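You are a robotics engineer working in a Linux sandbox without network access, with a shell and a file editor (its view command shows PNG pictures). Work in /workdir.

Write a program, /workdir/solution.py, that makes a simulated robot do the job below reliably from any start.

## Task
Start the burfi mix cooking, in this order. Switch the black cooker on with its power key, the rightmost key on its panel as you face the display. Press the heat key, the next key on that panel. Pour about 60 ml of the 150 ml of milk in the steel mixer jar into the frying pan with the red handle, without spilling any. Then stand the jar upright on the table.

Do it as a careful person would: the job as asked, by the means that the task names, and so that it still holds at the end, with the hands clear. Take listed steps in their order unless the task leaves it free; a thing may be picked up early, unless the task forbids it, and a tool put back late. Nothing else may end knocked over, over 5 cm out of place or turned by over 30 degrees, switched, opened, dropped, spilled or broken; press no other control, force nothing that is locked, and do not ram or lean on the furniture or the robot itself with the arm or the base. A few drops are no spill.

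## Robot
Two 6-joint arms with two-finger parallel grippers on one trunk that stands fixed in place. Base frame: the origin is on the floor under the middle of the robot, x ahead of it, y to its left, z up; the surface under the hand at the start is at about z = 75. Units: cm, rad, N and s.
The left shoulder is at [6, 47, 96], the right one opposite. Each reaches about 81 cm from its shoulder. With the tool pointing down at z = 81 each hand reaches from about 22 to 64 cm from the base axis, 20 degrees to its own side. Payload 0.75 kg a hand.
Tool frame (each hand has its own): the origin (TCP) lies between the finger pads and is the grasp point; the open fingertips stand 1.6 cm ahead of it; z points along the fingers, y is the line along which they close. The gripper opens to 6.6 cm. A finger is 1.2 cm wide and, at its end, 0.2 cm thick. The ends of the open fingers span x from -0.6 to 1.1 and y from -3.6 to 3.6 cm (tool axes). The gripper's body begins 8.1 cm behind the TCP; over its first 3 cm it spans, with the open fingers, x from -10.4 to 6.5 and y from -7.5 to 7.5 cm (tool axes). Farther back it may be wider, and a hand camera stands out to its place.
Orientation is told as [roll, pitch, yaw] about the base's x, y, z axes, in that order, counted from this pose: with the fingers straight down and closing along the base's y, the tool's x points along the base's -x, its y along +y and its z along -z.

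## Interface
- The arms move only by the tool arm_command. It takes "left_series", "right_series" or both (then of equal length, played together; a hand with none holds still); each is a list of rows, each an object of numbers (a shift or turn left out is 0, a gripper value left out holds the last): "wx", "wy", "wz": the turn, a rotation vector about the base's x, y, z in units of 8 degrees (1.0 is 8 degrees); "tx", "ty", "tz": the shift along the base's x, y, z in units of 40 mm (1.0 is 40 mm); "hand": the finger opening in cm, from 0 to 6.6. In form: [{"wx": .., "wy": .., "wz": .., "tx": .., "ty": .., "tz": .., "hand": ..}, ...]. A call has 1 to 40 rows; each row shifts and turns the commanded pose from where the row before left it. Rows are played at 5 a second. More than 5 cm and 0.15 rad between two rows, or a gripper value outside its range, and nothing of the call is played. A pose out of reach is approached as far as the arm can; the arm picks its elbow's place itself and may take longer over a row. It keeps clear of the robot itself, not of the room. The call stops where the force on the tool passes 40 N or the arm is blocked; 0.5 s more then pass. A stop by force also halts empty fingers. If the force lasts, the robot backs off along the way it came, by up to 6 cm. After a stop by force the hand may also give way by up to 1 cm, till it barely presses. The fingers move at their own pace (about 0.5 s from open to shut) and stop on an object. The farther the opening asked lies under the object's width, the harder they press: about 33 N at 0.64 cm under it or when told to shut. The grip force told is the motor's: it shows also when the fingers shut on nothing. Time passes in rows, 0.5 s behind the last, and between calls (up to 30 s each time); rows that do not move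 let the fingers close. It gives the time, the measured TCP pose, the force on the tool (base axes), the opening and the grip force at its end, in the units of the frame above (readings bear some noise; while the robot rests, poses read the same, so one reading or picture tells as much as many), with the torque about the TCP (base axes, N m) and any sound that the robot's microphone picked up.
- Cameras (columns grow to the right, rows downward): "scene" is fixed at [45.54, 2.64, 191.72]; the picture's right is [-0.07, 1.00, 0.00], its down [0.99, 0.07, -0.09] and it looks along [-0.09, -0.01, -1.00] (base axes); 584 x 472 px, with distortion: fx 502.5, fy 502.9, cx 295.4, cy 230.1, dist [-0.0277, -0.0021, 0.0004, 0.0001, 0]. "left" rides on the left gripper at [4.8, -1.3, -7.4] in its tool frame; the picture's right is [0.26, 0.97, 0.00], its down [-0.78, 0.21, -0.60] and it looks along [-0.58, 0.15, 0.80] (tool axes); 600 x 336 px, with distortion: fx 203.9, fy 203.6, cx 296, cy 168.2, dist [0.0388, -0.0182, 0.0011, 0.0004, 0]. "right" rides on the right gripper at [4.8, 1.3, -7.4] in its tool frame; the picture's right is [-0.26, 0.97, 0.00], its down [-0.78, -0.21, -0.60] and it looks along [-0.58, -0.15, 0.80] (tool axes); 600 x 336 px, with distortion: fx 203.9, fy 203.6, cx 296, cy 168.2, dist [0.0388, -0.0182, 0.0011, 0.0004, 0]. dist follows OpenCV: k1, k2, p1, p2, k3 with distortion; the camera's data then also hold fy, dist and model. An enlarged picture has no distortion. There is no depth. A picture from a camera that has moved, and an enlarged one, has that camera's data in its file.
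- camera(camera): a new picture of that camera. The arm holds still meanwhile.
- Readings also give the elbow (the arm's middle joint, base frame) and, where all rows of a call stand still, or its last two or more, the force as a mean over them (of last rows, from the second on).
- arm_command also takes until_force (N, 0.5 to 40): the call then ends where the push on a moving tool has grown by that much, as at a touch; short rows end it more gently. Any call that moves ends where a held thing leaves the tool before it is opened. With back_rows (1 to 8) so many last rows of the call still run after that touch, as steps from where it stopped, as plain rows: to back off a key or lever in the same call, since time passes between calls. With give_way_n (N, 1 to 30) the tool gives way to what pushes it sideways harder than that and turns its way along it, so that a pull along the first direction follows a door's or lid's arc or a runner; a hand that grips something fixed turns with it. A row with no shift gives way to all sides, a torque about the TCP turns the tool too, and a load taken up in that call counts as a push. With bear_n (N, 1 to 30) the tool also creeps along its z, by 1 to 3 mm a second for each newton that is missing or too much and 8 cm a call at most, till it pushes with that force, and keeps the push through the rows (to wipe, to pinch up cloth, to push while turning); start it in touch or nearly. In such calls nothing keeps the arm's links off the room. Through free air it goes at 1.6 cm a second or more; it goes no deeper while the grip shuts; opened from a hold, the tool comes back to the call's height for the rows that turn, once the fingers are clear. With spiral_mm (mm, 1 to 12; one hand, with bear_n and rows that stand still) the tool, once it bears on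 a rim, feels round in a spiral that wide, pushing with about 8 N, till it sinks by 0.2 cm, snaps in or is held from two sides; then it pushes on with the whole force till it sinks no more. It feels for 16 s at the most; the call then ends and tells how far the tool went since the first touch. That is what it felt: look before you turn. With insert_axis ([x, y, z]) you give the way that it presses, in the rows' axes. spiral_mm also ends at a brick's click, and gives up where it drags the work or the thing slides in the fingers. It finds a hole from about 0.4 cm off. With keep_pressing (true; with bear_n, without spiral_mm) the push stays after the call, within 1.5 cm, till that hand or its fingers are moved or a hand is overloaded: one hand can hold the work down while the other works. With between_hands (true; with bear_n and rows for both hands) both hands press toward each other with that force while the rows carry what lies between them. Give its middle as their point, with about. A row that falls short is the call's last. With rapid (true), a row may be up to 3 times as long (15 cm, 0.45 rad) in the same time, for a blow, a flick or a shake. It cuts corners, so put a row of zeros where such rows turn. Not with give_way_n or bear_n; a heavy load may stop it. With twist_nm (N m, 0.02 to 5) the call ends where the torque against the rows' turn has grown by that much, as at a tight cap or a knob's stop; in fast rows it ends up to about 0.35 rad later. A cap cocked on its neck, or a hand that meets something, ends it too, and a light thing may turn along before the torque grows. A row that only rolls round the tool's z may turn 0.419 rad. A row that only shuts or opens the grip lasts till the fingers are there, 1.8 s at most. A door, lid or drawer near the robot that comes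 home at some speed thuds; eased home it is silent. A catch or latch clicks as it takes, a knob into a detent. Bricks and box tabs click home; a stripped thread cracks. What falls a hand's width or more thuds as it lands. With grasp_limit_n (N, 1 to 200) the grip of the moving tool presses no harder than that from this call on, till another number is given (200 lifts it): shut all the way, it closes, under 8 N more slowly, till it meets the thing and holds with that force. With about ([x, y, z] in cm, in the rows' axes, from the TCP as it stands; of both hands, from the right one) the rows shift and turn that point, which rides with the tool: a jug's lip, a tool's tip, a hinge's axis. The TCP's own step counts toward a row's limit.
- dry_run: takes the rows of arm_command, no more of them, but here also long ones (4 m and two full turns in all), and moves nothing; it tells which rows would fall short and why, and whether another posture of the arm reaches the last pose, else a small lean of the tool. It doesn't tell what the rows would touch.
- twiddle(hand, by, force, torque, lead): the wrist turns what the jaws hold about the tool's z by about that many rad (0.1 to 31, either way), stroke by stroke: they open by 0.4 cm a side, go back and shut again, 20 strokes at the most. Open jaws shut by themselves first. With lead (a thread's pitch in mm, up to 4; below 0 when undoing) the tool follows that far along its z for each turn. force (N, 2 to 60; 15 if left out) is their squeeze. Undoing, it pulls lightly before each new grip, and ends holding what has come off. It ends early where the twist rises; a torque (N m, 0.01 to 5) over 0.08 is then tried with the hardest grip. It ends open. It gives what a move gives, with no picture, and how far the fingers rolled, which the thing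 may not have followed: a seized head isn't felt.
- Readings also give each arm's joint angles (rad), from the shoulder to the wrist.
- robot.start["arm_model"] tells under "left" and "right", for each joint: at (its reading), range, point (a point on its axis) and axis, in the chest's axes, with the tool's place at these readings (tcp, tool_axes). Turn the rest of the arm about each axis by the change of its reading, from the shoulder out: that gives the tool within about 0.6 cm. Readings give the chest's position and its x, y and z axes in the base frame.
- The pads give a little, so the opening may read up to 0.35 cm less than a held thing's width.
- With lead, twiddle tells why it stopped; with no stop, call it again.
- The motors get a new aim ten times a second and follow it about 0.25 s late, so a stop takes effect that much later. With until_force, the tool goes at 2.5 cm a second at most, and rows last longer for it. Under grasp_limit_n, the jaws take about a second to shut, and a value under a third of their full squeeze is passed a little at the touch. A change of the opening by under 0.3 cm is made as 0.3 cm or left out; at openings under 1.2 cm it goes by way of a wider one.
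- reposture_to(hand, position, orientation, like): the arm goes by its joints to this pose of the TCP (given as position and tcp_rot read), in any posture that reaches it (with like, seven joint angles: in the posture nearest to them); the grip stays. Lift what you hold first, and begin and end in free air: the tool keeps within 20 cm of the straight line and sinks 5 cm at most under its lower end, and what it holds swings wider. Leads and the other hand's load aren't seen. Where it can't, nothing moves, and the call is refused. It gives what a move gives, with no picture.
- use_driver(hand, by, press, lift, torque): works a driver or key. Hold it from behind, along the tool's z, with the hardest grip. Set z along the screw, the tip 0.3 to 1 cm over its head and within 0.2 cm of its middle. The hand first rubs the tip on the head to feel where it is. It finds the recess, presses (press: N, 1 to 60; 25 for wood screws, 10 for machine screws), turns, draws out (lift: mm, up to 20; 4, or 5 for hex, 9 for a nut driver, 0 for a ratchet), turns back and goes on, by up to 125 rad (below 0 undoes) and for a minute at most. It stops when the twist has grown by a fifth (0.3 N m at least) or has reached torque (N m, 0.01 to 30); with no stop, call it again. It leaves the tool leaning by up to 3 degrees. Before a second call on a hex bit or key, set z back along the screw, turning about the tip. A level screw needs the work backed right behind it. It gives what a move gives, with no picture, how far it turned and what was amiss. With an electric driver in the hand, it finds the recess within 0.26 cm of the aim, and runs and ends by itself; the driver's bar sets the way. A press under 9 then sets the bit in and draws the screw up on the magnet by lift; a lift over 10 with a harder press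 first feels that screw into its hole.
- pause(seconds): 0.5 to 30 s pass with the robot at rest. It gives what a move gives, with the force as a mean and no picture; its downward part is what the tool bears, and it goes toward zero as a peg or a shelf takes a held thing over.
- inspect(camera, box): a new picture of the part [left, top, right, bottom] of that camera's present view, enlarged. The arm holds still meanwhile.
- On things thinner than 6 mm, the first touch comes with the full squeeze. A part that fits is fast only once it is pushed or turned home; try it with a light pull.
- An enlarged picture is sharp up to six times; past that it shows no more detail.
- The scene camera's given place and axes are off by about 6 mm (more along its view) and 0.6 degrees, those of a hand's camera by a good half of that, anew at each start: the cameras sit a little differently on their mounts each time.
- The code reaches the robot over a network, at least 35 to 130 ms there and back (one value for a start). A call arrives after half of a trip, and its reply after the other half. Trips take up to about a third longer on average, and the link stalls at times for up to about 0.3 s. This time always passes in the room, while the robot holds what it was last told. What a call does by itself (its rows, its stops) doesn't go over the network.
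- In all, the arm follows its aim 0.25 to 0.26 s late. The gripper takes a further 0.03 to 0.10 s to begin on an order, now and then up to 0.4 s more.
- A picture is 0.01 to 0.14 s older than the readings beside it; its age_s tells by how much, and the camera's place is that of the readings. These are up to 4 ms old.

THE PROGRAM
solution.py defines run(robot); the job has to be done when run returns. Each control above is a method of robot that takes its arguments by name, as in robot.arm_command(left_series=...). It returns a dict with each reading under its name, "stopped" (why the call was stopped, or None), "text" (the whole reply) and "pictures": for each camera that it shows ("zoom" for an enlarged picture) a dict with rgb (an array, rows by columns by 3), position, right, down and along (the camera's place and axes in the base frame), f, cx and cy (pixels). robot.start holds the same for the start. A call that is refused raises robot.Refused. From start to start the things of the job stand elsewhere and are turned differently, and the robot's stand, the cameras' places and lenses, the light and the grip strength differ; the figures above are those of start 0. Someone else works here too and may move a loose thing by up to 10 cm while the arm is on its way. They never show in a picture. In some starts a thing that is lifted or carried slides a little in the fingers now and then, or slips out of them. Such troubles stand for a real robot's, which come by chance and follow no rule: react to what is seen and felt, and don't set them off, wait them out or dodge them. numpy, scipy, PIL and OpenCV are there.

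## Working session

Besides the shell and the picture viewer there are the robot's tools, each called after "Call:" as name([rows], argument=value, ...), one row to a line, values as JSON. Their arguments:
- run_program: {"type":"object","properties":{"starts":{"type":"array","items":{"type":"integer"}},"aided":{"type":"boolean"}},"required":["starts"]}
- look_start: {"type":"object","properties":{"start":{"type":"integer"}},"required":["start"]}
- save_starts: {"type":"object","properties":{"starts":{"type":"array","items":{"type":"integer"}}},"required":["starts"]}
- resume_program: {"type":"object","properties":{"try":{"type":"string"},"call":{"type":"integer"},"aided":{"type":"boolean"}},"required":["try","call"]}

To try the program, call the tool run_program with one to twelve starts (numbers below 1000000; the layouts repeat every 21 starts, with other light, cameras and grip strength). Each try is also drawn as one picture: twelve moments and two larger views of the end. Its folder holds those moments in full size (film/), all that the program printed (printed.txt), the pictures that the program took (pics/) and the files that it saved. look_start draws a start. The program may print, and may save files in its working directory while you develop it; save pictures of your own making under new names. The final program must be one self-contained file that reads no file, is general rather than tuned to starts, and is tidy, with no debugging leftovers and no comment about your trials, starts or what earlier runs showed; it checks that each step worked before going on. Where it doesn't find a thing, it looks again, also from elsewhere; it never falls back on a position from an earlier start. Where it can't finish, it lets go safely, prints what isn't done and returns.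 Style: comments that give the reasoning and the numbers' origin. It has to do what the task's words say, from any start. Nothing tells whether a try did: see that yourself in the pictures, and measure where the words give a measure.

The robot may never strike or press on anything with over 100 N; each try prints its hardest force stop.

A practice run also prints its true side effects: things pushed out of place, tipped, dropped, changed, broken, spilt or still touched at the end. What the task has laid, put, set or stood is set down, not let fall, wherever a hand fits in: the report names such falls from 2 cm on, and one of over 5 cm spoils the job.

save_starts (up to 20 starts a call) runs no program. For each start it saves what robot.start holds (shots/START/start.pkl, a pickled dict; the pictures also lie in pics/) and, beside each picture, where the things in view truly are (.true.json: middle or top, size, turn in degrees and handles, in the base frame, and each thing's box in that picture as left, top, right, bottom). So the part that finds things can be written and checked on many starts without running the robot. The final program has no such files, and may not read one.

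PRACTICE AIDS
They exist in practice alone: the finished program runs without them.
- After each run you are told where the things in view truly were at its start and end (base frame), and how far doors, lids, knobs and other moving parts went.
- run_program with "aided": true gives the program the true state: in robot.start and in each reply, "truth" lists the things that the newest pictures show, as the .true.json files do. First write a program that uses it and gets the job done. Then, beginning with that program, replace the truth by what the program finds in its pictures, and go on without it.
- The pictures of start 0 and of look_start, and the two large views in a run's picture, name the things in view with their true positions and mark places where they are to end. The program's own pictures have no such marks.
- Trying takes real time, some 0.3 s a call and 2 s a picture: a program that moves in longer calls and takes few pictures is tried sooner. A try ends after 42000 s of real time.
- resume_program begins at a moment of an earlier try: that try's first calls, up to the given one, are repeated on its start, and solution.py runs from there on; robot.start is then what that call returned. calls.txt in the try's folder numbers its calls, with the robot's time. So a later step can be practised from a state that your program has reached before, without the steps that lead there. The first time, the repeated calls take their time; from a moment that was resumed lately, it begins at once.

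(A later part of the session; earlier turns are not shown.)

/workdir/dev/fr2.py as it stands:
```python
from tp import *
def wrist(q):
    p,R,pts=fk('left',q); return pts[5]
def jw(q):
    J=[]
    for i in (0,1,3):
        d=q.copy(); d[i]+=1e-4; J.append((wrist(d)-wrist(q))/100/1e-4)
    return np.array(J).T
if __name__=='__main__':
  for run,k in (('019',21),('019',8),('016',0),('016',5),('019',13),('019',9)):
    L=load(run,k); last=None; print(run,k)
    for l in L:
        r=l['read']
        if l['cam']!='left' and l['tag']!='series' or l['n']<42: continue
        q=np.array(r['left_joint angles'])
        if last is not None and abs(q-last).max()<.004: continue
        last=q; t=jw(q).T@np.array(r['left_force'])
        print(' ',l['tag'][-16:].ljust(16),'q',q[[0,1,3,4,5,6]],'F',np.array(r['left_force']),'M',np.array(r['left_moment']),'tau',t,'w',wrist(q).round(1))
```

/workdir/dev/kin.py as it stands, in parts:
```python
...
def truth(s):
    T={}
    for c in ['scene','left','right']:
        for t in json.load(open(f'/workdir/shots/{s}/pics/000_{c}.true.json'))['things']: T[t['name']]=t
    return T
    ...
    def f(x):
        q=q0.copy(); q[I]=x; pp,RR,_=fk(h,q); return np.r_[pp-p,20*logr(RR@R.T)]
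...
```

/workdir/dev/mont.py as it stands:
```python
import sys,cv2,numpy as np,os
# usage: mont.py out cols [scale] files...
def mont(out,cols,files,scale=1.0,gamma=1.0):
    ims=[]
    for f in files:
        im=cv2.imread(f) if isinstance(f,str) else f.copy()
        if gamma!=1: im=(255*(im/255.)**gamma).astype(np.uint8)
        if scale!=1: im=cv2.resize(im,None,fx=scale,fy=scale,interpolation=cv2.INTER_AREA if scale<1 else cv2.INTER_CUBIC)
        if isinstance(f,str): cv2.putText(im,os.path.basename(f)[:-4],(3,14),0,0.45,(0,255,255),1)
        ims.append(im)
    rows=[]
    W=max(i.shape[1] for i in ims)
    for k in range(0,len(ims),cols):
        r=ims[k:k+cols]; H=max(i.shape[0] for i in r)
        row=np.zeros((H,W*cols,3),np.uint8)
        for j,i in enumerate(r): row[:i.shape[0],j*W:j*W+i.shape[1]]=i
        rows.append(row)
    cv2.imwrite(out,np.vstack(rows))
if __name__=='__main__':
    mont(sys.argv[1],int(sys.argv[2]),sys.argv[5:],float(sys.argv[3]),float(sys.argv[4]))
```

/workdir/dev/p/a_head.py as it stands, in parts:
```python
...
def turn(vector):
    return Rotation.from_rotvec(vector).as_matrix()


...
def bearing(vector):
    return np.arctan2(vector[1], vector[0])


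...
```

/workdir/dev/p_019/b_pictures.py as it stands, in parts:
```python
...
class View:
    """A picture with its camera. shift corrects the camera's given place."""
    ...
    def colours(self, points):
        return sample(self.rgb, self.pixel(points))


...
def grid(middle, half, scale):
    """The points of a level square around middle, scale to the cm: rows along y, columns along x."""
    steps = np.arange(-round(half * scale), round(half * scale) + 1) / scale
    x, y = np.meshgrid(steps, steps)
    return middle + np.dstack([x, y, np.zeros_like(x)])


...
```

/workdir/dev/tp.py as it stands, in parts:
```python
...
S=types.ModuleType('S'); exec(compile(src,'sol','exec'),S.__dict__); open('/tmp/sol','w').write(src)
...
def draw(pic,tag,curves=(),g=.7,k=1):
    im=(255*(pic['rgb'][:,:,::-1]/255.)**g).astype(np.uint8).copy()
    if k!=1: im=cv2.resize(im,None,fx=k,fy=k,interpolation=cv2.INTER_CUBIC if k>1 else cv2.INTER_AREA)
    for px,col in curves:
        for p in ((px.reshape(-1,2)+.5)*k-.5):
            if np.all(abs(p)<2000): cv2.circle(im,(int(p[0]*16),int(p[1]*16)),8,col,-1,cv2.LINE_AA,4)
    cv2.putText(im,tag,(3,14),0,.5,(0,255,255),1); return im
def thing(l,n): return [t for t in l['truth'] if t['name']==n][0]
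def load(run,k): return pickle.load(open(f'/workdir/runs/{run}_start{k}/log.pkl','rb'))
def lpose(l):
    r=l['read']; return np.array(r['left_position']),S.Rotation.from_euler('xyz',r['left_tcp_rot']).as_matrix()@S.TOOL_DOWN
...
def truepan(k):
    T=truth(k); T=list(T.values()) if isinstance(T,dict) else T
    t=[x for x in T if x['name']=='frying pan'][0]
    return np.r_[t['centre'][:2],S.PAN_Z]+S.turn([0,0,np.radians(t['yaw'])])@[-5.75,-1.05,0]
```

Call:
run_program(starts=[5,26,10,13,21,9,6,8], aided=true)

```text
start 5: the program ran to its end; ended at 102 s after 80 calls; force stops 0; side effects: none; picture: runs/020_start5/film.png
truly, at the start (base frame, cm): power key middle [31.5, -12.5, 81.1], slid to -0.0 (shut 0.0, open 0.0); heat key middle [31.5, -10.2, 81.1], slid to -0.0 (shut 0.0, open 0.0); mixer jar middle [24.9, 26.8, 80.1], turned 10.0 degrees; frying pan middle [51.5, 1.5, 85.4], turned -48.0 degrees; minus key middle [31.4, 12.5, 81.1], slid to -0.0 (shut 0.0, open 0.0); plus key middle [31.4, 10.2, 81.1], slid to -0.0 (shut 0.0, open 0.0); induction cooker middle [48.2, 0.0, 78.1], turned 90.0 degrees; checked towel middle [30.5, -29.2, 75.4], its own corners [[36.2, -39.8, 75.1], [36.0, -17.4, 75.1], [24.1, -19.0, 76.3], [24.4, -40.9, 75.7]], 34% lying open; ghee lump middle [46.2, -22.2, 76.3]; flowered plate middle [48.7, -24.1, 76.0], turned 90.0 degrees; white plate middle [54.9, 30.5, 76.0], turned 90.0 degrees; polythene sheet middle [52.3, -21.7, 76.4], its own corners [[58.5, -25.9, 77.1], [51.3, -14.4, 77.6], [51.4, -15.7, 77.7], [56.8, -25.8, 79.7]], 44% lying open; wooden paddle middle [38.2, 46.3, 75.5], turned 90.0 degrees; mixer jar lid middle [27.8, 47.5, 76.9], turned 90.0 degrees
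truly, at the end (base frame, cm): power key middle [31.5, -12.5, 81.1], slid to -0.0 (shut 0.0, open 0.0); heat key middle [31.5, -10.2, 81.1], slid to -0.0 (shut 0.0, open 0.0); mixer jar middle [24.9, 26.7, 80.1], turned 6.0 degrees; frying pan middle [51.5, 1.5, 85.4], turned -48.0 degrees; grinding rotor middle [24.9, 26.7, 79.0], turned to 0.0 degrees (shut 0.0, open 360.0); minus key middle [31.4, 12.5, 81.1], slid to -0.0 (shut 0.0, open 0.0); plus key middle [31.4, 10.2, 81.1], slid to -0.0 (shut 0.0, open 0.0); steel tumbler middle [30.5, -51.0, 80.0], turned 90.0 degrees; ghee jar lid middle [29.5, -61.5, 84.4], turned -110.0 degrees; mixer jar lid middle [27.8, 47.5, 76.9], turned 90.0 degrees; checked towel middle [30.5, -29.2, 75.4], its own corners [[36.2, -39.8, 75.1], [36.0, -17.4, 75.1], [24.1, -19.0, 76.3], [24.4, -40.9, 75.7]], 34% lying open; ghee jar middle [29.5, -61.5, 79.9], turned -110.0 degrees; wooden paddle middle [38.2, 46.3, 75.5], turned 90.0 degrees; speed knob middle [28.4, 57.7, 80.0], turned to 0.0 degrees (shut 0.0, open 120.0); cardamom jar lid middle [31.0, -71.5, 83.2], turned -120.0 degrees; peanut bowl middle [49.0, -45.5, 77.1], turned 90.0 degrees
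truly, parts that move: power key slides from 0 (shut) to 0 (open) mm: -0 at the start, -0 to -0 on the way, -0 at the end; heat key slides from 0 (shut) to 0 (open) mm: -0 at the start, -0 to -0 on the way, -0 at the end; minus key slides from 0 (shut) to 0 (open) mm: -0 at the start, -0 to -0 on the way, -0 at the end; plus key slides from 0 (shut) to 0 (open) mm: -0 at the start, -0 to -0 on the way, -0 at the end; speed knob turns from 0 (shut) to 120 (open) degrees: 0 at the start, 0 to 0 on the way, 0 at the end; grinding rotor turns from 0 (shut) to 360 (open) degrees: -0 at the start, -0 to -0 on the way, 0 at the end
Both keys were pressed, 57 ml were poured, and the jar stands upright.

start 26: the program ran to its end; ended at 102 s after 80 calls; force stops 0; side effects: spilled 5 ml or g; spilled 5 ml, and the words allow no drop; something was spilt; picture: runs/020_start26/film.png
truly, at the start (base frame, cm): power key middle [31.5, -12.5, 81.1], slid to -0.0 (shut 0.0, open 0.0); heat key middle [31.5, -10.2, 81.1], slid to -0.0 (shut 0.0, open 0.0); mixer jar middle [24.9, 26.8, 80.1], turned 10.0 degrees; frying pan middle [51.5, 1.5, 85.4], turned -48.0 degrees; minus key middle [31.4, 12.5, 81.1], slid to -0.0 (shut 0.0, open 0.0); plus key middle [31.4, 10.2, 81.1], slid to -0.0 (shut 0.0, open 0.0); induction cooker middle [48.2, 0.0, 78.1], turned 90.0 degrees; checked towel middle [30.5, -29.2, 75.4], its own corners [[36.2, -39.8, 75.1], [36.0, -17.4, 75.1], [24.1, -19.0, 76.3], [24.4, -40.9, 75.7]], 34% lying open; ghee lump middle [46.2, -22.2, 76.3]; flowered plate middle [48.7, -24.1, 76.0], turned 90.0 degrees; polythene sheet middle [52.3, -21.7, 76.4], its own corners [[58.5, -25.9, 77.1], [51.3, -14.4, 77.6], [51.4,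 -15.7, 77.7], [56.8, -25.8, 79.7]], 44% lying open; white plate middle [54.9, 30.5, 76.0], turned 90.0 degrees; wooden paddle middle [38.2, 46.3, 75.5], turned 90.0 degrees; mixer jar lid middle [27.8, 47.5, 76.9], turned 90.0 degrees
truly, at the end (base frame, cm): power key middle [31.5, -12.5, 81.1], slid to -0.0 (shut 0.0, open 0.0); heat key middle [31.5, -10.2, 81.1], slid to -0.0 (shut 0.0, open 0.0); mixer jar middle [25.0, 26.6, 80.1], turned 3.0 degrees; frying pan middle [51.5, 1.5, 85.4], turned -48.0 degrees; minus key middle [31.4, 12.5, 81.1], slid to -0.0 (shut 0.0, open 0.0); plus key middle [31.4, 10.2, 81.1], slid to -0.0 (shut 0.0, open 0.0); steel tumbler middle [30.5, -51.0, 80.0], turned 90.0 degrees; ghee jar lid middle [29.5, -61.5, 84.4], turned -110.0 degrees; mixer jar lid middle [27.8, 47.5, 76.9], turned 90.0 degrees; checked towel middle [30.5, -29.2, 75.4], its own corners [[36.2, -39.8, 75.1], [36.0, -17.4, 75.1], [24.1, -19.0, 76.3], [24.4, -40.9, 75.7]], 34% lying open; ghee jar middle [29.5, -61.5, 79.9], turned -110.0 degrees; wooden paddle middle [38.2, 46.3, 75.5], turned 90.0 degrees; speed knob middle [28.4, 57.7, 80.0], turned to 0.0 degrees (shut 0.0, open 120.0); cardamom jar lid middle [31.0, -71.5, 83.2], turned -120.0 degrees; peanut bowl middle [49.0, -45.5, 77.1], turned 90.0 degrees; cardamom jar middle [31.0, -71.5, 79.3], turned -120.0 degrees
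truly, parts that move: power key slides from 0 (shut) to 0 (open) mm: -0 at the start, -0 to -0 on the way, -0 at the end; heat key slides from 0 (shut) to 0 (open) mm: -0 at the start, -0 to -0 on the way, -0 at the end; minus key slides from 0 (shut) to 0 (open) mm: -0 at the start, -0 to -0 on the way, -0 at the end; plus key slides from 0 (shut) to 0 (open) mm: -0 at the start, -0 to -0 on the way, -0 at the end; speed knob turns from 0 (shut) to 120 (open) degrees: 0 at the start, 0 to 0 on the way, 0 at the end; grinding rotor turns from 0 (shut) to 360 (open) degrees: 0 at the start, 0 to 0 on the way, 0 at the end
Both keys were pressed, 61 ml were poured, and the jar stands upright.

start 10: the program ran to its end; ended at 108 s after 80 calls; force stops 0; side effects: none; picture: runs/020_start10/film.png
truly, at the start (base frame, cm): power key middle [31.5, -7.5, 81.1], slid to -0.0 (shut 0.0, open 0.0); heat key middle [31.5, -5.2, 81.1], slid to -0.0 (shut 0.0, open 0.0); mixer jar middle [28.6, 38.3, 80.1], turned 92.0 degrees; frying pan middle [47.6, 10.6, 85.4], turned 174.0 degrees; plus key middle [31.5, 15.2, 81.1], slid to -0.0 (shut 0.0, open 0.0); minus key middle [31.5, 17.5, 81.1], slid to -0.0 (shut 0.0, open 0.0); induction cooker middle [48.2, 5.0, 78.1], turned 90.0 degrees; checked towel middle [30.5, -24.2, 75.4], its own corners [[36.2, -34.8, 75.1], [35.9, -12.4, 75.1], [24.0, -14.0, 76.3], [24.4, -35.9, 75.7]], 34% lying open; ghee lump middle [46.2, -17.2, 76.3]; flowered plate middle [48.7, -19.1, 76.0], turned 90.0 degrees; polythene sheet middle [52.3, -16.7, 76.4], its own corners [[58.5, -20.9, 77.1], [51.3, -9.4, 77.6], [51.4, -10.7, 77.7], [56.8, -20.8, 79.7]], 44% lying open; wooden paddle middle [38.2, 51.2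, 75.5], turned 90.0 degrees; white plate middle [54.9, 35.5, 76.0], turned 90.0 degrees; mixer jar lid middle [27.8, 52.5, 76.9], turned 90.0 degrees
truly, at the end (base frame, cm): power key middle [31.5, -7.5, 81.1], slid to -0.0 (shut 0.0, open 0.0); heat key middle [31.5, -5.2, 81.1], slid to -0.0 (shut 0.0, open 0.0); mixer jar middle [28.8, 38.1, 80.1], turned 83.0 degrees; frying pan middle [47.6, 10.6, 85.4], turned 174.0 degrees; ghee jar lid middle [29.5, -56.5, 84.4], turned -110.0 degrees; mixer jar lid middle [27.8, 52.5, 76.9], turned 90.0 degrees; steel tumbler middle [30.5, -46.0, 80.0], turned 90.0 degrees; minus key middle [31.5, 17.5, 81.1], slid to -0.0 (shut 0.0, open 0.0); wooden paddle middle [38.2, 51.2, 75.5], turned 90.0 degrees; speed knob middle [28.4, 62.7, 80.0], turned to 0.0 degrees (shut 0.0, open 120.0); plus key middle [31.5, 15.2, 81.1], slid to -0.0 (shut 0.0, open 0.0); ghee jar middle [29.5, -56.5, 79.9], turned -110.0 degrees; cardamom jar lid middle [31.0, -66.5, 83.2], turned -120.0 degrees; checked towel middle [30.5, -24.2, 75.4], its own corners [[36.2, -34.8, 75.1], [35.9, -12.4, 75.1], [24.0, -14.0, 76.3], [24.4, -35.9, 75.7]], 34% lying open; burfi portion middle [46.8, 54.9, 77.1]; cardamom jar middle [31.0, -66.5, 79.3], turned -120.0 degrees
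truly, parts that move: power key slides from 0 (shut) to 0 (open) mm: -0 at the start, -0 to -0 on the way, -0 at the end; heat key slides from 0 (shut) to 0 (open) mm: -0 at the start, -0 to -0 on the way, -0 at the end; plus key slides from 0 (shut) to 0 (open) mm: -0 at the start, -0 to -0 on the way, -0 at the end; minus key slides from 0 (shut) to 0 (open) mm: -0 at the start, -0 to -0 on the way, -0 at the end; speed knob turns from 0 (shut) to 120 (open) degrees: 0 at the start, 0 to 0 on the way, 0 at the end; grinding rotor turns from 0 (shut) to 360 (open) degrees: -0.1 at the start, -0.1 to -0.1 on the way, -0.1 at the end
Both keys were pressed, 62 ml were poured, and the jar stands upright.

start 13: the program ran to its end; ended at 105 s after 80 calls; force stops 0; side effects: none; picture: runs/020_start13/film.png
truly, at the start (base frame, cm): power key middle [31.5, -12.5, 81.1], slid to -0.0 (shut 0.0, open 0.0); heat key middle [31.5, -10.2, 81.1], slid to -0.0 (shut 0.0, open 0.0); mixer jar middle [26.9, 25.6, 80.1], turned 86.0 degrees; frying pan middle [54.2, 1.5, 85.4], turned -116.0 degrees; minus key middle [31.5, 12.5, 81.1], slid to -0.0 (shut 0.0, open 0.0); plus key middle [31.5, 10.2, 81.1], slid to -0.0 (shut 0.0, open 0.0); induction cooker middle [48.2, 0.0, 78.1], turned 90.0 degrees; checked towel middle [30.5, -29.2, 75.4], its own corners [[36.2, -39.8, 75.1], [35.9, -17.4, 75.1], [24.0, -19.0, 76.3], [24.4, -40.9, 75.7]], 34% lying open; ghee lump middle [46.2, -22.2, 76.3]; flowered plate middle [48.7, -24.1, 76.0], turned 90.0 degrees; polythene sheet middle [52.3, -21.7, 76.4], its own corners [[58.5, -25.9, 77.1], [51.3, -14.4, 77.6], [51.4, -15.7, 77.7], [56.8, -25.8, 79.7]], 44% lying open; white plate middle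 [54.9, 30.5, 76.0], turned 90.0 degrees; wooden paddle middle [38.2, 46.2, 75.5], turned 90.0 degrees; mixer jar lid middle [27.8, 47.5, 76.9], turned 90.0 degrees
truly, at the end (base frame, cm): power key middle [31.5, -12.5, 81.1], slid to -0.0 (shut 0.0, open 0.0); heat key middle [31.5, -10.2, 81.1], slid to -0.0 (shut 0.0, open 0.0); mixer jar middle [27.1, 25.5, 80.1], turned 82.0 degrees; frying pan middle [54.2, 1.5, 85.4], turned -116.0 degrees; grinding rotor middle [27.1, 25.5, 79.0], turned to 0.0 degrees (shut 0.0, open 360.0); minus key middle [31.5, 12.5, 81.1], slid to -0.0 (shut 0.0, open 0.0); plus key middle [31.5, 10.2, 81.1], slid to -0.0 (shut 0.0, open 0.0); steel tumbler middle [30.5, -51.0, 80.0], turned 90.0 degrees; ghee jar lid middle [29.5, -61.5, 84.4], turned -110.0 degrees; mixer jar lid middle [27.8, 47.5, 76.9], turned 90.0 degrees; checked towel middle [30.5, -29.2, 75.4], its own corners [[36.2, -39.8, 75.1], [35.9, -17.4, 75.1], [24.0, -19.0, 76.3], [24.4, -40.9, 75.7]], 34% lying open; ghee jar middle [29.5, -61.5, 79.9], turned -110.0 degrees; wooden paddle middle [38.2, 46.2, 75.5], turned 90.0 degrees; speed knob middle [28.4, 57.7, 80.0], turned to 0.0 degrees (shut 0.0, open 120.0); cardamom jar lid middle [31.0, -71.5, 83.2], turned -120.0 degrees; peanut bowl middle [49.0, -45.5, 77.1], turned 90.0 degrees
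truly, parts that move: power key slides from 0 (shut) to 0 (open) mm: -0 at the start, -0 to -0 on the way, -0 at the end; heat key slides from 0 (shut) to 0 (open) mm: -0 at the start, -0 to -0 on the way, -0 at the end; minus key slides from 0 (shut) to 0 (open) mm: -0 at the start, -0 to -0 on the way, -0 at the end; plus key slides from 0 (shut) to 0 (open) mm: -0 at the start, -0 to -0 on the way, -0 at the end; speed knob turns from 0 (shut) to 120 (open) degrees: 0 at the start, 0 to 0 on the way, 0 at the end; grinding rotor turns from 0 (shut) to 360 (open) degrees: 0 at the start, 0 to 0 on the way, 0 at the end
Both keys were pressed, 66 ml were poured, and the jar stands upright.

start 21: the program ran to its end; ended at 182 s after 121 calls; force stops 2, the hardest at 40 N; side effects: spilled 2 ml, and the words allow no drop; picture: runs/020_start21/film.png
truly, at the start (base frame, cm): power key middle [31.5, -17.5, 81.1], slid to -0.0 (shut 0.0, open 0.0); heat key middle [31.5, -15.2, 81.1], slid to -0.0 (shut 0.0, open 0.0); mixer jar middle [27.9, 24.8, 80.1], turned 78.0 degrees; frying pan middle [52.8, -3.2, 85.4], turned 41.0 degrees; minus key middle [31.5, 7.5, 81.1], slid to -0.0 (shut 0.0, open 0.0); plus key middle [31.5, 5.2, 81.1], slid to -0.0 (shut 0.0, open 0.0); induction cooker middle [48.2, -5.0, 78.1], turned 90.0 degrees; checked towel middle [30.5, -34.2, 75.4], its own corners [[36.2, -44.8, 75.1], [35.9, -22.4, 75.1], [24.0, -24.0, 76.3], [24.4, -45.9, 75.7]], 34% lying open; ghee lump middle [46.2, -27.2, 76.3]; flowered plate middle [48.7, -29.1, 76.0], turned 90.0 degrees; polythene sheet middle [52.3, -26.7, 76.4], its own corners [[58.5, -30.9, 77.1], [51.3, -19.4, 77.6], [51.4, -20.7, 77.7], [56.8, -30.8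, 79.7]], 44% lying open
truly, at the end (base frame, cm): power key middle [31.5, -17.5, 81.1], slid to -0.0 (shut 0.0, open 0.0); heat key middle [31.5, -15.2, 81.1], slid to -0.0 (shut 0.0, open 0.0); mixer jar middle [27.5, 24.4, 80.1], turned 60.0 degrees; frying pan middle [52.8, -3.2, 85.4], turned 41.0 degrees; minus key middle [31.5, 7.5, 81.1], slid to -0.0 (shut 0.0, open 0.0); plus key middle [31.5, 5.2, 81.1], slid to -0.0 (shut 0.0, open 0.0); mixer jar lid middle [27.8, 42.5, 76.9], turned 90.0 degrees; steel tumbler middle [30.5, -56.0, 80.0], turned 90.0 degrees; checked towel middle [30.5, -34.2, 75.4], its own corners [[36.2, -44.8, 75.1], [35.9, -22.4, 75.1], [24.0, -24.0, 76.3], [24.4, -45.9, 75.7]], 34% lying open; wooden paddle middle [38.2, 41.2, 75.5], turned 90.0 degrees; ghee jar lid middle [29.5, -66.5, 84.4], turned -110.0 degrees; speed knob middle [28.4, 52.7, 80.0], turned to 0.0 degrees (shut 0.0, open 120.0); ghee jar middle [29.5, -66.5, 79.9], turned -110.0 degrees; burfi portion middle [46.8, 44.9, 77.1]; ghee lump middle [46.2, -27.2, 76.3]; peanut bowl middle [49.0, -50.5, 77.1], turned 90.0 degrees
truly, parts that move: power key slides from 0 (shut) to 0 (open) mm: -0 at the start, -0 to -0 on the way, -0 at the end; heat key slides from 0 (shut) to 0 (open) mm: -0 at the start, -0 to -0 on the way, -0 at the end; minus key slides from 0 (shut) to 0 (open) mm: -0 at the start, -0 to -0 on the way, -0 at the end; plus key slides from 0 (shut) to 0 (open) mm: -0 at the start, -0 to -0 on the way, -0 at the end; speed knob turns from 0 (shut) to 120 (open) degrees: 0 at the start, 0 to 0 on the way, 0 at the end; grinding rotor turns from 0 (shut) to 360 (open) degrees: 0.1 at the start, -0.7 to 0.1 on the way, -0.5 at the end
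!! 62 pour stopped in row 7 (left hand): the force on the tool passed its limit at 40 N (the readings are from after the stop); the commanded pose is now the measured one
!! 103 pour stopped in row 7 (left hand): the force on the tool passed its limit at 40 N (the readings are from after the stop); the commanded pose is now the measured one
Both keys were pressed, 61 ml were poured, and the jar stands upright.

start 9: the program ran to its end; ended at 104 s after 80 calls; force stops 0; side effects: none; picture: runs/020_start9/film.png
truly, at the start (base frame, cm): power key middle [31.4, -7.5, 81.1], slid to -0.0 (shut 0.0, open 0.0); heat key middle [31.4, -5.2, 81.1], slid to -0.0 (shut 0.0, open 0.0); mixer jar middle [26.5, 38.1, 80.1], turned -37.0 degrees; frying pan middle [41.1, 7.3, 85.4], turned -105.0 degrees; minus key middle [31.4, 17.5, 81.1], slid to -0.0 (shut 0.0, open 0.0); induction cooker middle [48.2, 5.0, 78.1], turned 90.0 degrees; ghee lump middle [46.2, -17.2, 76.3]; checked towel middle [30.5, -24.2, 75.4], its own corners [[36.2, -34.8, 75.1], [35.9, -12.4, 75.1], [24.0, -14.0, 76.3], [24.4, -35.9, 75.7]], 34% lying open; flowered plate middle [48.7, -19.1, 76.0], turned 90.0 degrees; polythene sheet middle [52.3, -16.7, 76.4], its own corners [[58.5, -20.9, 77.1], [51.3, -9.4, 77.6], [51.4, -10.7, 77.7], [56.8, -20.8, 79.7]], 44% lying open; wooden paddle middle [38.2, 51.2, 75.5], turned 90.0 degrees; mixer jar lid middle [27.8, 52.5, 76.9], turned 90.0 degrees; white plate middle [54.9, 35.5, 76.0], turned 90.0 degrees
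truly, at the end (base frame, cm): power key middle [31.5, -7.5, 81.1], slid to -0.0 (shut 0.0, open 0.0); heat key middle [31.5, -5.2, 81.1], slid to -0.0 (shut 0.0, open 0.0); mixer jar middle [26.6, 38.0, 80.1], turned -42.0 degrees; frying pan middle [41.1, 7.3, 85.4], turned -105.0 degrees; ghee jar lid middle [29.5, -56.5, 84.4], turned -110.0 degrees; steel tumbler middle [30.5, -46.0, 80.0], turned 90.0 degrees; mixer jar lid middle [27.8, 52.5, 76.9], turned 90.0 degrees; minus key middle [31.5, 17.5, 81.1], slid to -0.0 (shut 0.0, open 0.0); ghee jar middle [29.5, -56.5, 79.9], turned -110.0 degrees; plus key middle [31.5, 15.2, 81.1], slid to -0.0 (shut 0.0, open 0.0); wooden paddle middle [38.2, 51.2, 75.5], turned 90.0 degrees; speed knob middle [28.4, 62.7, 80.0], turned to 0.0 degrees (shut 0.0, open 120.0); cardamom jar lid middle [31.0, -66.5, 83.2], turned -120.0 degrees; checked towel middle [30.5, -24.2, 75.4], its own corners [[36.2, -34.8, 75.1], [35.9, -12.4, 75.1], [24.0, -14.0, 76.3], [24.4, -35.9, 75.7]], 34% lying open; cardamom jar middle [31.0, -66.5, 79.3], turned -120.0 degrees; burfi portion middle [46.8, 54.9, 77.1]
truly, parts that move: power key slides from 0 (shut) to 0 (open) mm: -0 at the start, -0 to -0 on the way, -0 at the end; heat key slides from 0 (shut) to 0 (open) mm: -0 at the start, -0 to -0 on the way, -0 at the end; minus key slides from 0 (shut) to 0 (open) mm: -0 at the start, -0 to -0 on the way, -0 at the end; speed knob turns from 0 (shut) to 120 (open) degrees: 0 at the start, 0 to 0 on the way, 0 at the end; plus key slides from 0 (shut) to 0 (open) mm: -0 at the start, -0 to -0 on the way, -0 at the end; grinding rotor turns from 0 (shut) to 360 (open) degrees: 0 at the start, 0 to 0 on the way, 0 at the end
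Both keys were pressed, 56 ml were poured, and the jar stands upright.

start 6: the program ran to its end; ended at 108 s after 80 calls; force stops 0; side effects: none; picture: runs/020_start6/film.png
truly, at the start (base frame, cm): power key middle [31.5, -7.5, 81.1], slid to -0.0 (shut 0.0, open 0.0); heat key middle [31.5, -5.2, 81.1], slid to -0.0 (shut 0.0, open 0.0); mixer jar middle [29.4, 28.2, 80.1], turned -8.0 degrees; frying pan middle [54.1, 0.9, 85.4], turned -12.0 degrees; plus key middle [31.4, 15.2, 81.1], slid to -0.0 (shut 0.0, open 0.0); minus key middle [31.4, 17.5, 81.1], slid to -0.0 (shut 0.0, open 0.0); induction cooker middle [48.2, 5.0, 78.1], turned 90.0 degrees; checked towel middle [30.5, -24.2, 75.4], its own corners [[36.2, -34.8, 75.1], [35.9, -12.4, 75.1], [24.1, -14.0, 76.3], [24.4, -35.9, 75.7]], 34% lying open; ghee lump middle [46.2, -17.2, 76.3]; flowered plate middle [48.7, -19.1, 76.0], turned 90.0 degrees; polythene sheet middle [52.3, -16.7, 76.4], its own corners [[58.5, -20.9, 77.1], [51.3, -9.4, 77.6], [51.4, -10.7, 77.7], [56.8, -20.8, 79.7]], 44% lying open; white plate middle [54.9, 35.5, 76.0], turned 90.0 degrees
truly, at the end (base frame, cm): power key middle [31.5, -7.5, 81.1], slid to -0.0 (shut 0.0, open 0.0); heat key middle [31.5, -5.2, 81.1], slid to -0.0 (shut 0.0, open 0.0); mixer jar middle [29.5, 28.0, 80.1], turned -11.0 degrees; frying pan middle [54.1, 0.9, 85.4], turned -12.0 degrees; minus key middle [31.4, 17.5, 81.1], slid to -0.0 (shut 0.0, open 0.0); plus key middle [31.4, 15.2, 81.1], slid to -0.0 (shut 0.0, open 0.0); ghee jar lid middle [29.5, -56.5, 84.4], turned -110.0 degrees; steel tumbler middle [30.5, -46.0, 80.0], turned 90.0 degrees; ghee jar middle [29.5, -56.5, 79.9], turned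 -110.0 degrees; mixer jar lid middle [27.8, 52.5, 76.9], turned 90.0 degrees; wooden paddle middle [38.2, 51.3, 75.5], turned 90.0 degrees; cardamom jar lid middle [31.0, -66.5, 83.2], turned -120.0 degrees; checked towel middle [30.5, -24.2, 75.4], its own corners [[36.2, -34.8, 75.1], [35.9, -12.4, 75.1], [24.1, -14.0, 76.3], [24.4, -35.9, 75.7]], 34% lying open; cardamom jar middle [31.0, -66.5, 79.3], turned -120.0 degrees; peanut bowl middle [49.0, -40.5, 77.1], turned 90.0 degrees; speed knob middle [28.4, 62.7, 80.0], turned to 0.0 degrees (shut 0.0, open 120.0)
truly, parts that move: power key slides from 0 (shut) to 0 (open) mm: -0 at the start, -0 to -0 on the way, -0 at the end; heat key slides from 0 (shut) to 0 (open) mm: -0 at the start, -0 to -0 on the way, -0 at the end; plus key slides from 0 (shut) to 0 (open) mm: -0 at the start, -0 to -0 on the way, -0 at the end; minus key slides from 0 (shut) to 0 (open) mm: -0 at the start, -0 to -0 on the way, -0 at the end; speed knob turns from 0 (shut) to 120 (open) degrees: 0 at the start, 0 to 0 on the way, 0 at the end; grinding rotor turns from 0 (shut) to 360 (open) degrees: -0 at the start, -0.1 to -0 on the way, -0 at the end
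Both keys were pressed, 52 ml were poured, and the jar stands upright.

start 8: the program ran to its end; ended at 112 s after 81 calls; force stops 0; side effects: none; picture: runs/020_start8/film.png
truly, at the start (base frame, cm): power key middle [36.5, -12.5, 81.1], slid to -0.0 (shut 0.0, open 0.0); heat key middle [36.5, -10.2, 81.1], slid to -0.0 (shut 0.0, open 0.0); mixer jar middle [41.1, 26.2, 80.1], turned 35.0 degrees; frying pan middle [54.6, -1.9, 85.4], turned -111.0 degrees; minus key middle [36.4, 12.5, 81.1], slid to -0.0 (shut 0.0, open 0.0); plus key middle [36.4, 10.2, 81.1], slid to -0.0 (shut 0.0, open 0.0); checked towel middle [35.5, -29.2, 75.4], its own corners [[41.2, -39.8, 75.1], [41.0, -17.4, 75.1], [29.1, -19.0, 76.3], [29.4, -40.9, 75.7]], 34% lying open; induction cooker middle [53.2, 0.0, 78.1], turned 90.0 degrees; ghee lump middle [51.2, -22.2, 76.3]; flowered plate middle [53.7, -24.1, 76.0], turned 90.0 degrees; polythene sheet middle [57.3, -21.7, 76.4], its own corners [[63.5, -25.9, 77.1], [56.3, -14.4, 77.6], [56.4, -15.7, 77.7], [61.8, -25.8, 79.7]], 44% lying open
truly, at the end (base frame, cm): power key middle [36.5, -12.5, 81.1], slid to -0.0 (shut 0.0, open 0.0); heat key middle [36.5, -10.2, 81.1], slid to -0.0 (shut 0.0, open 0.0); mixer jar middle [41.2, 26.0, 80.1], turned 31.0 degrees; frying pan middle [54.6, -1.9, 85.4], turned -111.0 degrees; grinding rotor middle [41.2, 26.0, 79.0], turned to -0.0 degrees (shut 0.0, open 360.0); minus key middle [36.4, 12.5, 81.1], slid to -0.0 (shut 0.0, open 0.0); plus key middle [36.4, 10.2, 81.1], slid to -0.0 (shut 0.0, open 0.0); wooden paddle middle [43.2, 46.3, 75.5], turned 90.0 degrees; steel tumbler middle [35.5, -51.0, 80.0], turned 90.0 degrees; mixer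 jar lid middle [32.8, 47.5, 76.9], turned 90.0 degrees; ghee jar lid middle [34.5, -61.5, 84.4], turned -110.0 degrees; white plate middle [59.9, 30.5, 76.0], turned 90.0 degrees; checked towel middle [35.5, -29.2, 75.4], its own corners [[41.2, -39.8, 75.1], [41.0, -17.4, 75.1], [29.1, -19.0, 76.3], [29.4, -40.9, 75.7]], 34% lying open; ghee jar middle [34.5, -61.5, 79.9], turned -110.0 degrees; speed knob middle [33.4, 57.7, 80.0], turned to 0.0 degrees (shut 0.0, open 120.0); induction cooker middle [53.2, 0.0, 78.1], turned 90.0 degrees
truly, parts that move: power key slides from 0 (shut) to 0 (open) mm: -0 at the start, -0 to -0 on the way, -0 at the end; heat key slides from 0 (shut) to 0 (open) mm: -0 at the start, -0 to -0 on the way, -0 at the end; minus key slides from 0 (shut) to 0 (open) mm: -0 at the start, -0 to -0 on the way, -0 at the end; plus key slides from 0 (shut) to 0 (open) mm: -0 at the start, -0 to -0 on the way, -0 at the end; speed knob turns from 0 (shut) to 120 (open) degrees: 0 at the start, 0 to 0 on the way, 0 at the end; grinding rotor turns from 0 (shut) to 360 (open) degrees: 0 at the start, -0.1 to 0 on the way, -0 at the end
Both keys were pressed, 64 ml were poured, and the jar stands upright.
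```

```bash
cd /workdir/dev && cat > t31.py <<'E'
from tp import *
import fr2
run=sys.argv[1]; ims=[]
for k in map(int,sys.argv[2:]):
    L=load(run,k); pan=truepan(k%21)*[1,1,0]
    sp=[l['fits'][0][1][0] for l in L if l['tag']=='survey' and l['fits']][0]
    stood=[l for l in L if l['tag']=='take.follow'][1]['fits'][0][1][:2]
    g=[o for l in L if l['tag']=='locate.gauge' for n,o in l['fits'] if n=='fit_milk']
    print(f"== {k:2d} zerr {stood[0][2]-85.1:5.1f} panerr {(sp-pan)[:2].round(1)} gauges",[(round(o[0]),round(o[2],2)) for o in g])
    for l in L:
        if l['tag']=='pour.check_hold':
            p,R=lpose(l); m,F,q=max([o for n,o in l['fits'] if n=='fit_rim'],key=lambda f:f[2]); up=[o for n,o in l['fits'] if n=='fit_milk'][0]
            mouth,axes=(m-p)@R,R.T@F; s=f"   gauge est {np.degrees(np.arccos(up[1]@F[:,2])):.1f} q {q:.2f} {up[2]:.2f} up {np.degrees(up[1][:2]).round(1)}"
        elif l['tag']=='peak':
            p,R=lpose(l); s=f"   peak est {l['tilt']:.1f} lag {(p-l['aim'][0]).round(1)} F {np.linalg.norm(l['read']['left_force']):.0f} t {l['read']['time']:.1f}"
        else: continue
        if l['truth']:
            j=thing(l,'mixer jar'); Fr=R@axes; way=S.bearing(Fr[:,2]); Ft=S.turn(way*S.UP)@S.turn([0,np.radians(j['tilt']),0]); c=np.array(j['centre']); cr=p+R@mouth-5.05*Fr[:,2]
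            s+=f" | T {j['tilt']} foot {(c+Ft@[4.4,0,-5.1]-pan).round(1)} lip {(c+Ft@[5,0,5.1]-pan).round(1)} true-read {(c-cr).round(1)}"
        print(s)
    for l in [l for l in L if l['tag']=='after'][:1]+L[-1:]:
        v=S.View(l['pic']); im=v.colours(S.grid(sp,20,7.5)); im=np.clip(im*150/np.percentile(im[...,0],75),0,255); ims.append(draw(dict(rgb=im),f"{k} {l['tag']}",g=.9))
mont('/workdir/view/a.png',4,ims)
E
python t31.py 020 5 26 10 13 21 9 6 8; sed -n 54,68p ../runs/020_start21/calls.txt; ls ../runs/020_start26 ../runs/020_start26/film; ls ../runs/020_start26/pics | tail -40 | grep png | tr '\n' ' '
```

```text
==  5 zerr   0.7 panerr [ 1.5 -0.1] gauges [(149, 1.6), (93, 1.65)]
   gauge est 20.5 q 1.58 1.40 up [2.4 3.7] | T 20 foot [-8.9  3.9 91.7] lip [ -7.8   7.9 101.1] true-read [ 0.4  0.1 -0.7]
   peak est 34.1 lag [-0.3 -0.3 -0.5] F 5 t 77.8 | T 56 foot [ 0.6 -8.3 87.1] lip [ 0.7  0.5 92.3] true-read [-0.9 -0.8 -1.1]
== 26 zerr   0.9 panerr [ 1.8 -0.1] gauges [(149, 1.83), (88, 1.66)]
   gauge est 19.7 q 1.74 1.83 up [2.5 3.2] | T 20 foot [-8.7  4.3 92. ] lip [ -7.8   8.2 101.4] true-read [ 0.4  0.1 -0.8]
   peak est 33.5 lag [-0.4  0.1 -0.5] F 4 t 78.0 | T 57 foot [ 0.9 -8.  87.3] lip [ 0.9  0.9 92.4] true-read [-0.9 -0.7 -1.2]
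== 10 zerr   0.5 panerr [ 0.2 -0.7] gauges [(149, 1.58), (88, 1.6)]
   gauge est 24.3 q 1.44 1.43 up [1.  3.1] | T 24 foot [-11.4   1.3  92. ] lip [-10.1   5.8 101. ] true-read [ 0.1  0.3 -0.8]
   peak est 33.4 lag [-0.3  0.1 -0.5] F 7 t 82.5 | T 57 foot [ 0.3 -8.8 86.9] lip [-0.7  0.  92. ] true-read [-0.8 -0.9 -0.9]
== 13 zerr   0.5 panerr [ 0.9 -1.1] gauges [(149, 1.83), (83, 1.85)]
   gauge est 21.4 q 1.86 1.58 up [-2.5  0.9] | T 21 foot [-10.2   1.3  91.5] lip [-10.3   5.5 100.8] true-read [ 0.   0.5 -0.7]
   peak est 33.5 lag [-0.6 -0.4 -1. ] F 7 t 79.8 | T 59 foot [ 0.7 -9.8 86.9] lip [-0.6 -0.9 91.6] true-read [-0.3 -0.6 -0.6]
== 21 zerr   0.9 panerr [-1.1  2.1] gauges [(148, 1.63), (100, 1.67), (87, 1.68)]
   gauge est 21.7 q 1.55 1.60 up [4.1 1.9] | T 21 foot [-11.5   7.   92.3] lip [ -9.9  10.9 101.6] true-read [ 0.2 -0.5 -0.5]
   peak est 33.7 lag [-0.5  0.  -0.7] F 4 t 80.8 | T 55 foot [-3.5 -5.2 87.2] lip [-2.3  3.4 92.5] true-read [-0.9 -0.8 -1.2]
   gauge est 25.3 q 1.53 1.05 up [7.  0.9] | T 24 foot [-11.    5.7  93.8] lip [ -9.4  10.1 102.8] true-read [ 0.1 -0.5 -0.6]
   gauge est 19.5 q 1.60 1.18 up [5.3 2.7] | T 20 foot [-12.    8.   92.5] lip [ -9.6  11.3 101.9] true-read [ 0.3 -0.4 -0.7]
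   gauge est 16.8 q 1.57 1.17 up [5.  2.2] | T 17 foot [-11.6   8.4  92.6] lip [ -9.7  11.4 102.2] true-read [ 0.3 -0.5 -0.6]
   peak est 43.8 lag [ 0.1 -0.1  0.2] F 11 t 154.1 | T 57 foot [-3.2 -5.8 88.3] lip [-2.   3.  93.4] true-read [-1.1 -1.  -1.4]
==  9 zerr   0.5 panerr [-0.2  0.9] gauges [(148, 1.76), (92, 1.79)]
   gauge est 22.5 q 1.63 1.75 up [ 0.1 -0.2] | T 22 foot [-12.1   6.1  92.5] lip [-11.   10.3 101.8] true-read [ 0.1 -0.2 -0. ]
   peak est 34.0 lag [-0.3 -0.   0.2] F 4 t 78.4 | T 57 foot [-0.2 -7.1 88.3] lip [-0.5  1.8 93.4] true-read [-0.1 -0.2 -0.3]
==  6 zerr   0.2 panerr [1.1 0.9] gauges [(150, 1.78), (98, 1.79)]
   gauge est 21.0 q 1.50 1.85 up [-2.2 -1.1] | T 21 foot [-9.4  5.  90.9] lip [ -8.4   9.1 100.2] true-read [-0.1  0.3 -0.3]
   peak est 33.8 lag [-0.3 -0.1 -1.2] F 6 t 82.0 | T 56 foot [ 1.  -6.3 86.6] lip [ 0.8  2.5 91.8] true-read [ 0.4  0.5 -0.1]
==  8 zerr   0.7 panerr [1.3 0.2] gauges [(152, 1.78), (88, 1.8)]
   gauge est 20.0 q 1.80 1.47 up [0.4 3.4] | T 20 foot [-9.3  2.5 91.4] lip [ -9.1   6.6 100.8] true-read [ 0.3  0.4 -0.8]
   peak est 32.9 lag [-0.5 -0.3 -0.7] F 7 t 84.5 | T 58 foot [ 1.  -8.5 87.3] lip [ 0.1  0.4 92.2] true-read [-0.7 -1.  -0.9]
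54 68.7 s camera
55 69.8 s arm_command
56 71.6 s arm_command
57 74.2 s pause
58 74.3 s inspect
59 76.6 s arm_command
60 80.8 s arm_command
61 81.0 s camera
62 82.8 s arm_command
63 83.0 s camera
64 83.1 s inspect
65 88.5 s arm_command
66 93.4 s arm_command
67 93.5 s inspect
68 96.5 s arm_command
../runs/020_start26:
calls.txt
film
film.png
log.pkl
pics
printed.txt
solution.py

../runs/020_start26/film:
00_0s.png
01_10s.png
02_17s.png
03_24s.png
04_32s.png
05_39s.png
06_54s.png
07_66s.png
08_71s.png
09_82s.png
10_100s.png
11_102s.png
034_zoom.png 039_scene.png 040_zoom.png 045_scene.png 047_left.png 048_zoom.png 051_zoom.png 053_zoom.png 058_zoom.png 059_scene.png 062_scene.png 067_zoom.png 071_left.png 073_scene.png 074_zoom.png 078_zoom.png 090_left.png 091_zoom.png 092_scene.png 093_zoom.png 
```

View /workdir/view/a.png

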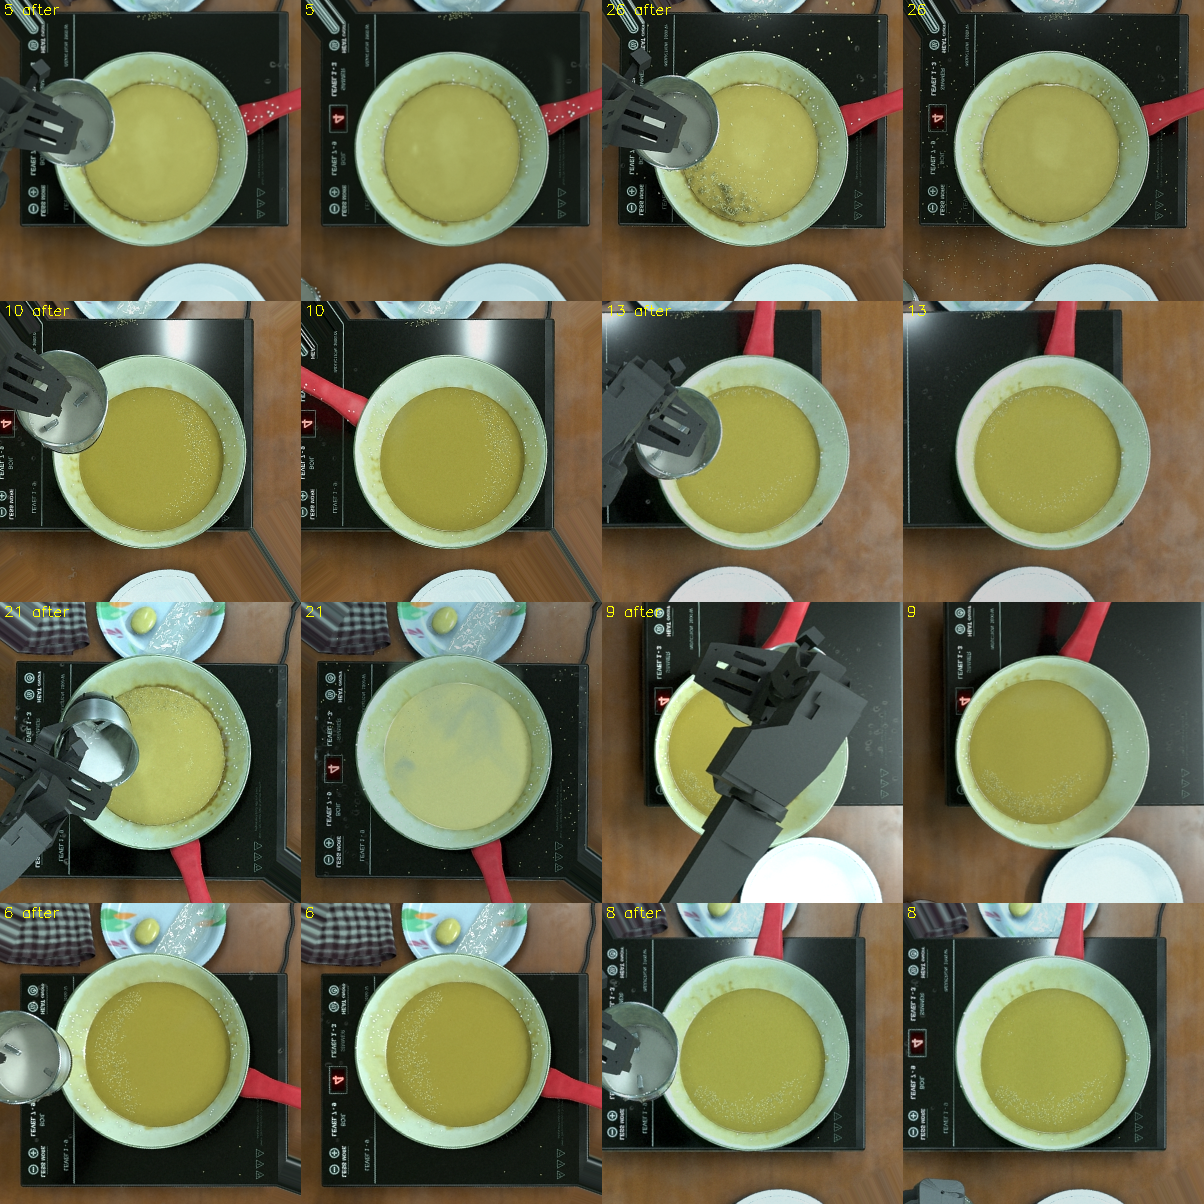

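```bash
cd /workdir/dev && python - <<'E'
from tp import *
ims=[]
for k in (26,5):
    L=load('020',k); sp=[l['fits'][0][1][0] for l in L if l['tag']=='survey' and l['fits']][0]
    l=[l for l in L if l['tag']=='peak'][0]; ims.append(draw(l['pic'],f'{k} peak',g=.8))
    l=[l for l in L if l['tag']=='after'][0]; ims.append(draw(l['pic'],f'{k} after',g=.9))
ims.append(cv2.imread('../runs/020_start26/film/09_82s.png')); ims.append(cv2.imread('../runs/020_start26/film/08_71s.png'))
print([i.shape for i in ims])
mont('/workdir/view/a.png',2,ims)
for k in (5,10,13,0,8,6,9,1,17,11): print(k,truth(k)['frying pan'])
E
```

```text
[(336, 600, 3), (475, 584, 3), (336, 600, 3), (475, 584, 3), (400, 640, 3), (400, 640, 3)]
5 {'name': 'frying pan', 'centre': [51.5, 1.5, 85.4], 'size': [36.1, 26.7, 8.3], 'yaw': -48.0, 'tilt': 0, 'foot_top_z': [81.2, 89.5], 'handles': [[67.5, -1.2, 88.2]], 'box': [321, 100, 477, 276]}
10 {'name': 'frying pan', 'centre': [47.6, 10.6, 85.4], 'size': [36.1, 26.7, 8.3], 'yaw': 174.0, 'tilt': 0, 'foot_top_z': [81.2, 89.5], 'handles': [[34.0, 1.9, 88.2]], 'box': [339, 60, 485, 241]}
13 {'name': 'frying pan', 'centre': [54.2, 1.5, 85.4], 'size': [36.1, 26.7, 8.3], 'yaw': -116.0, 'tilt': 0, 'foot_top_z': [81.2, 89.5], 'handles': [[57.8, -14.2, 88.2]], 'box': [302, 174, 514, 253]}
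0 {'name': 'frying pan', 'centre': [52.8, -3.2, 85.4], 'size': [36.1, 26.7, 8.3], 'yaw': 41.0, 'tilt': 0, 'foot_top_z': [81.2, 89.5], 'handles': [[55.8, 12.7, 88.2]], 'box': [324, 46, 501, 201]}
8 {'name': 'frying pan', 'centre': [54.6, -1.9, 85.4], 'size': [36.1, 26.7, 8.3], 'yaw': -111.0, 'tilt': 0, 'foot_top_z': [81.2, 89.5], 'handles': [[59.4, -17.3, 88.2]], 'box': [258, 158, 411, 260]}
6 {'name': 'frying pan', 'centre': [54.1, 0.9, 85.4], 'size': [36.1, 26.7, 8.3], 'yaw': -12.0, 'tilt': 0, 'foot_top_z': [81.2, 89.5], 'handles': [[68.5, 8.1, 88.2]], 'box': [314, 121, 438, 268]}
9 {'name': 'frying pan', 'centre': [41.1, 7.3, 85.4], 'size': [36.1, 26.7, 8.3], 'yaw': -105.0, 'tilt': 0, 'foot_top_z': [81.2, 89.5], 'handles': [[47.5, -7.6, 88.2]], 'box': [265, 32, 523, 219]}
1 {'name': 'frying pan', 'centre': [44.5, -1.3, 85.4], 'size': [36.1, 26.7, 8.3], 'yaw': -72.0, 'tilt': 0, 'foot_top_z': [81.2, 89.5], 'handles': [[57.9, -10.2, 88.2]], 'box': [308, 55, 495, 251]}
17 {'name': 'frying pan', 'centre': [42.2, -5.4, 85.4], 'size': [36.1, 26.7, 8.3], 'yaw': -68.0, 'tilt': 0, 'foot_top_z': [81.2, 89.5], 'handles': [[56.2, -13.4, 88.2]], 'box': [342, -36, 528, 200]}
11 {'name': 'frying pan', 'centre': [53.1, -1.5, 85.4], 'size': [36.1, 26.7, 8.3], 'yaw': -87.0, 'tilt': 0, 'foot_top_z': [81.2, 89.5], 'handles': [[63.8, -13.6, 88.2]], 'box': [312, 154, 499, 284]}
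```

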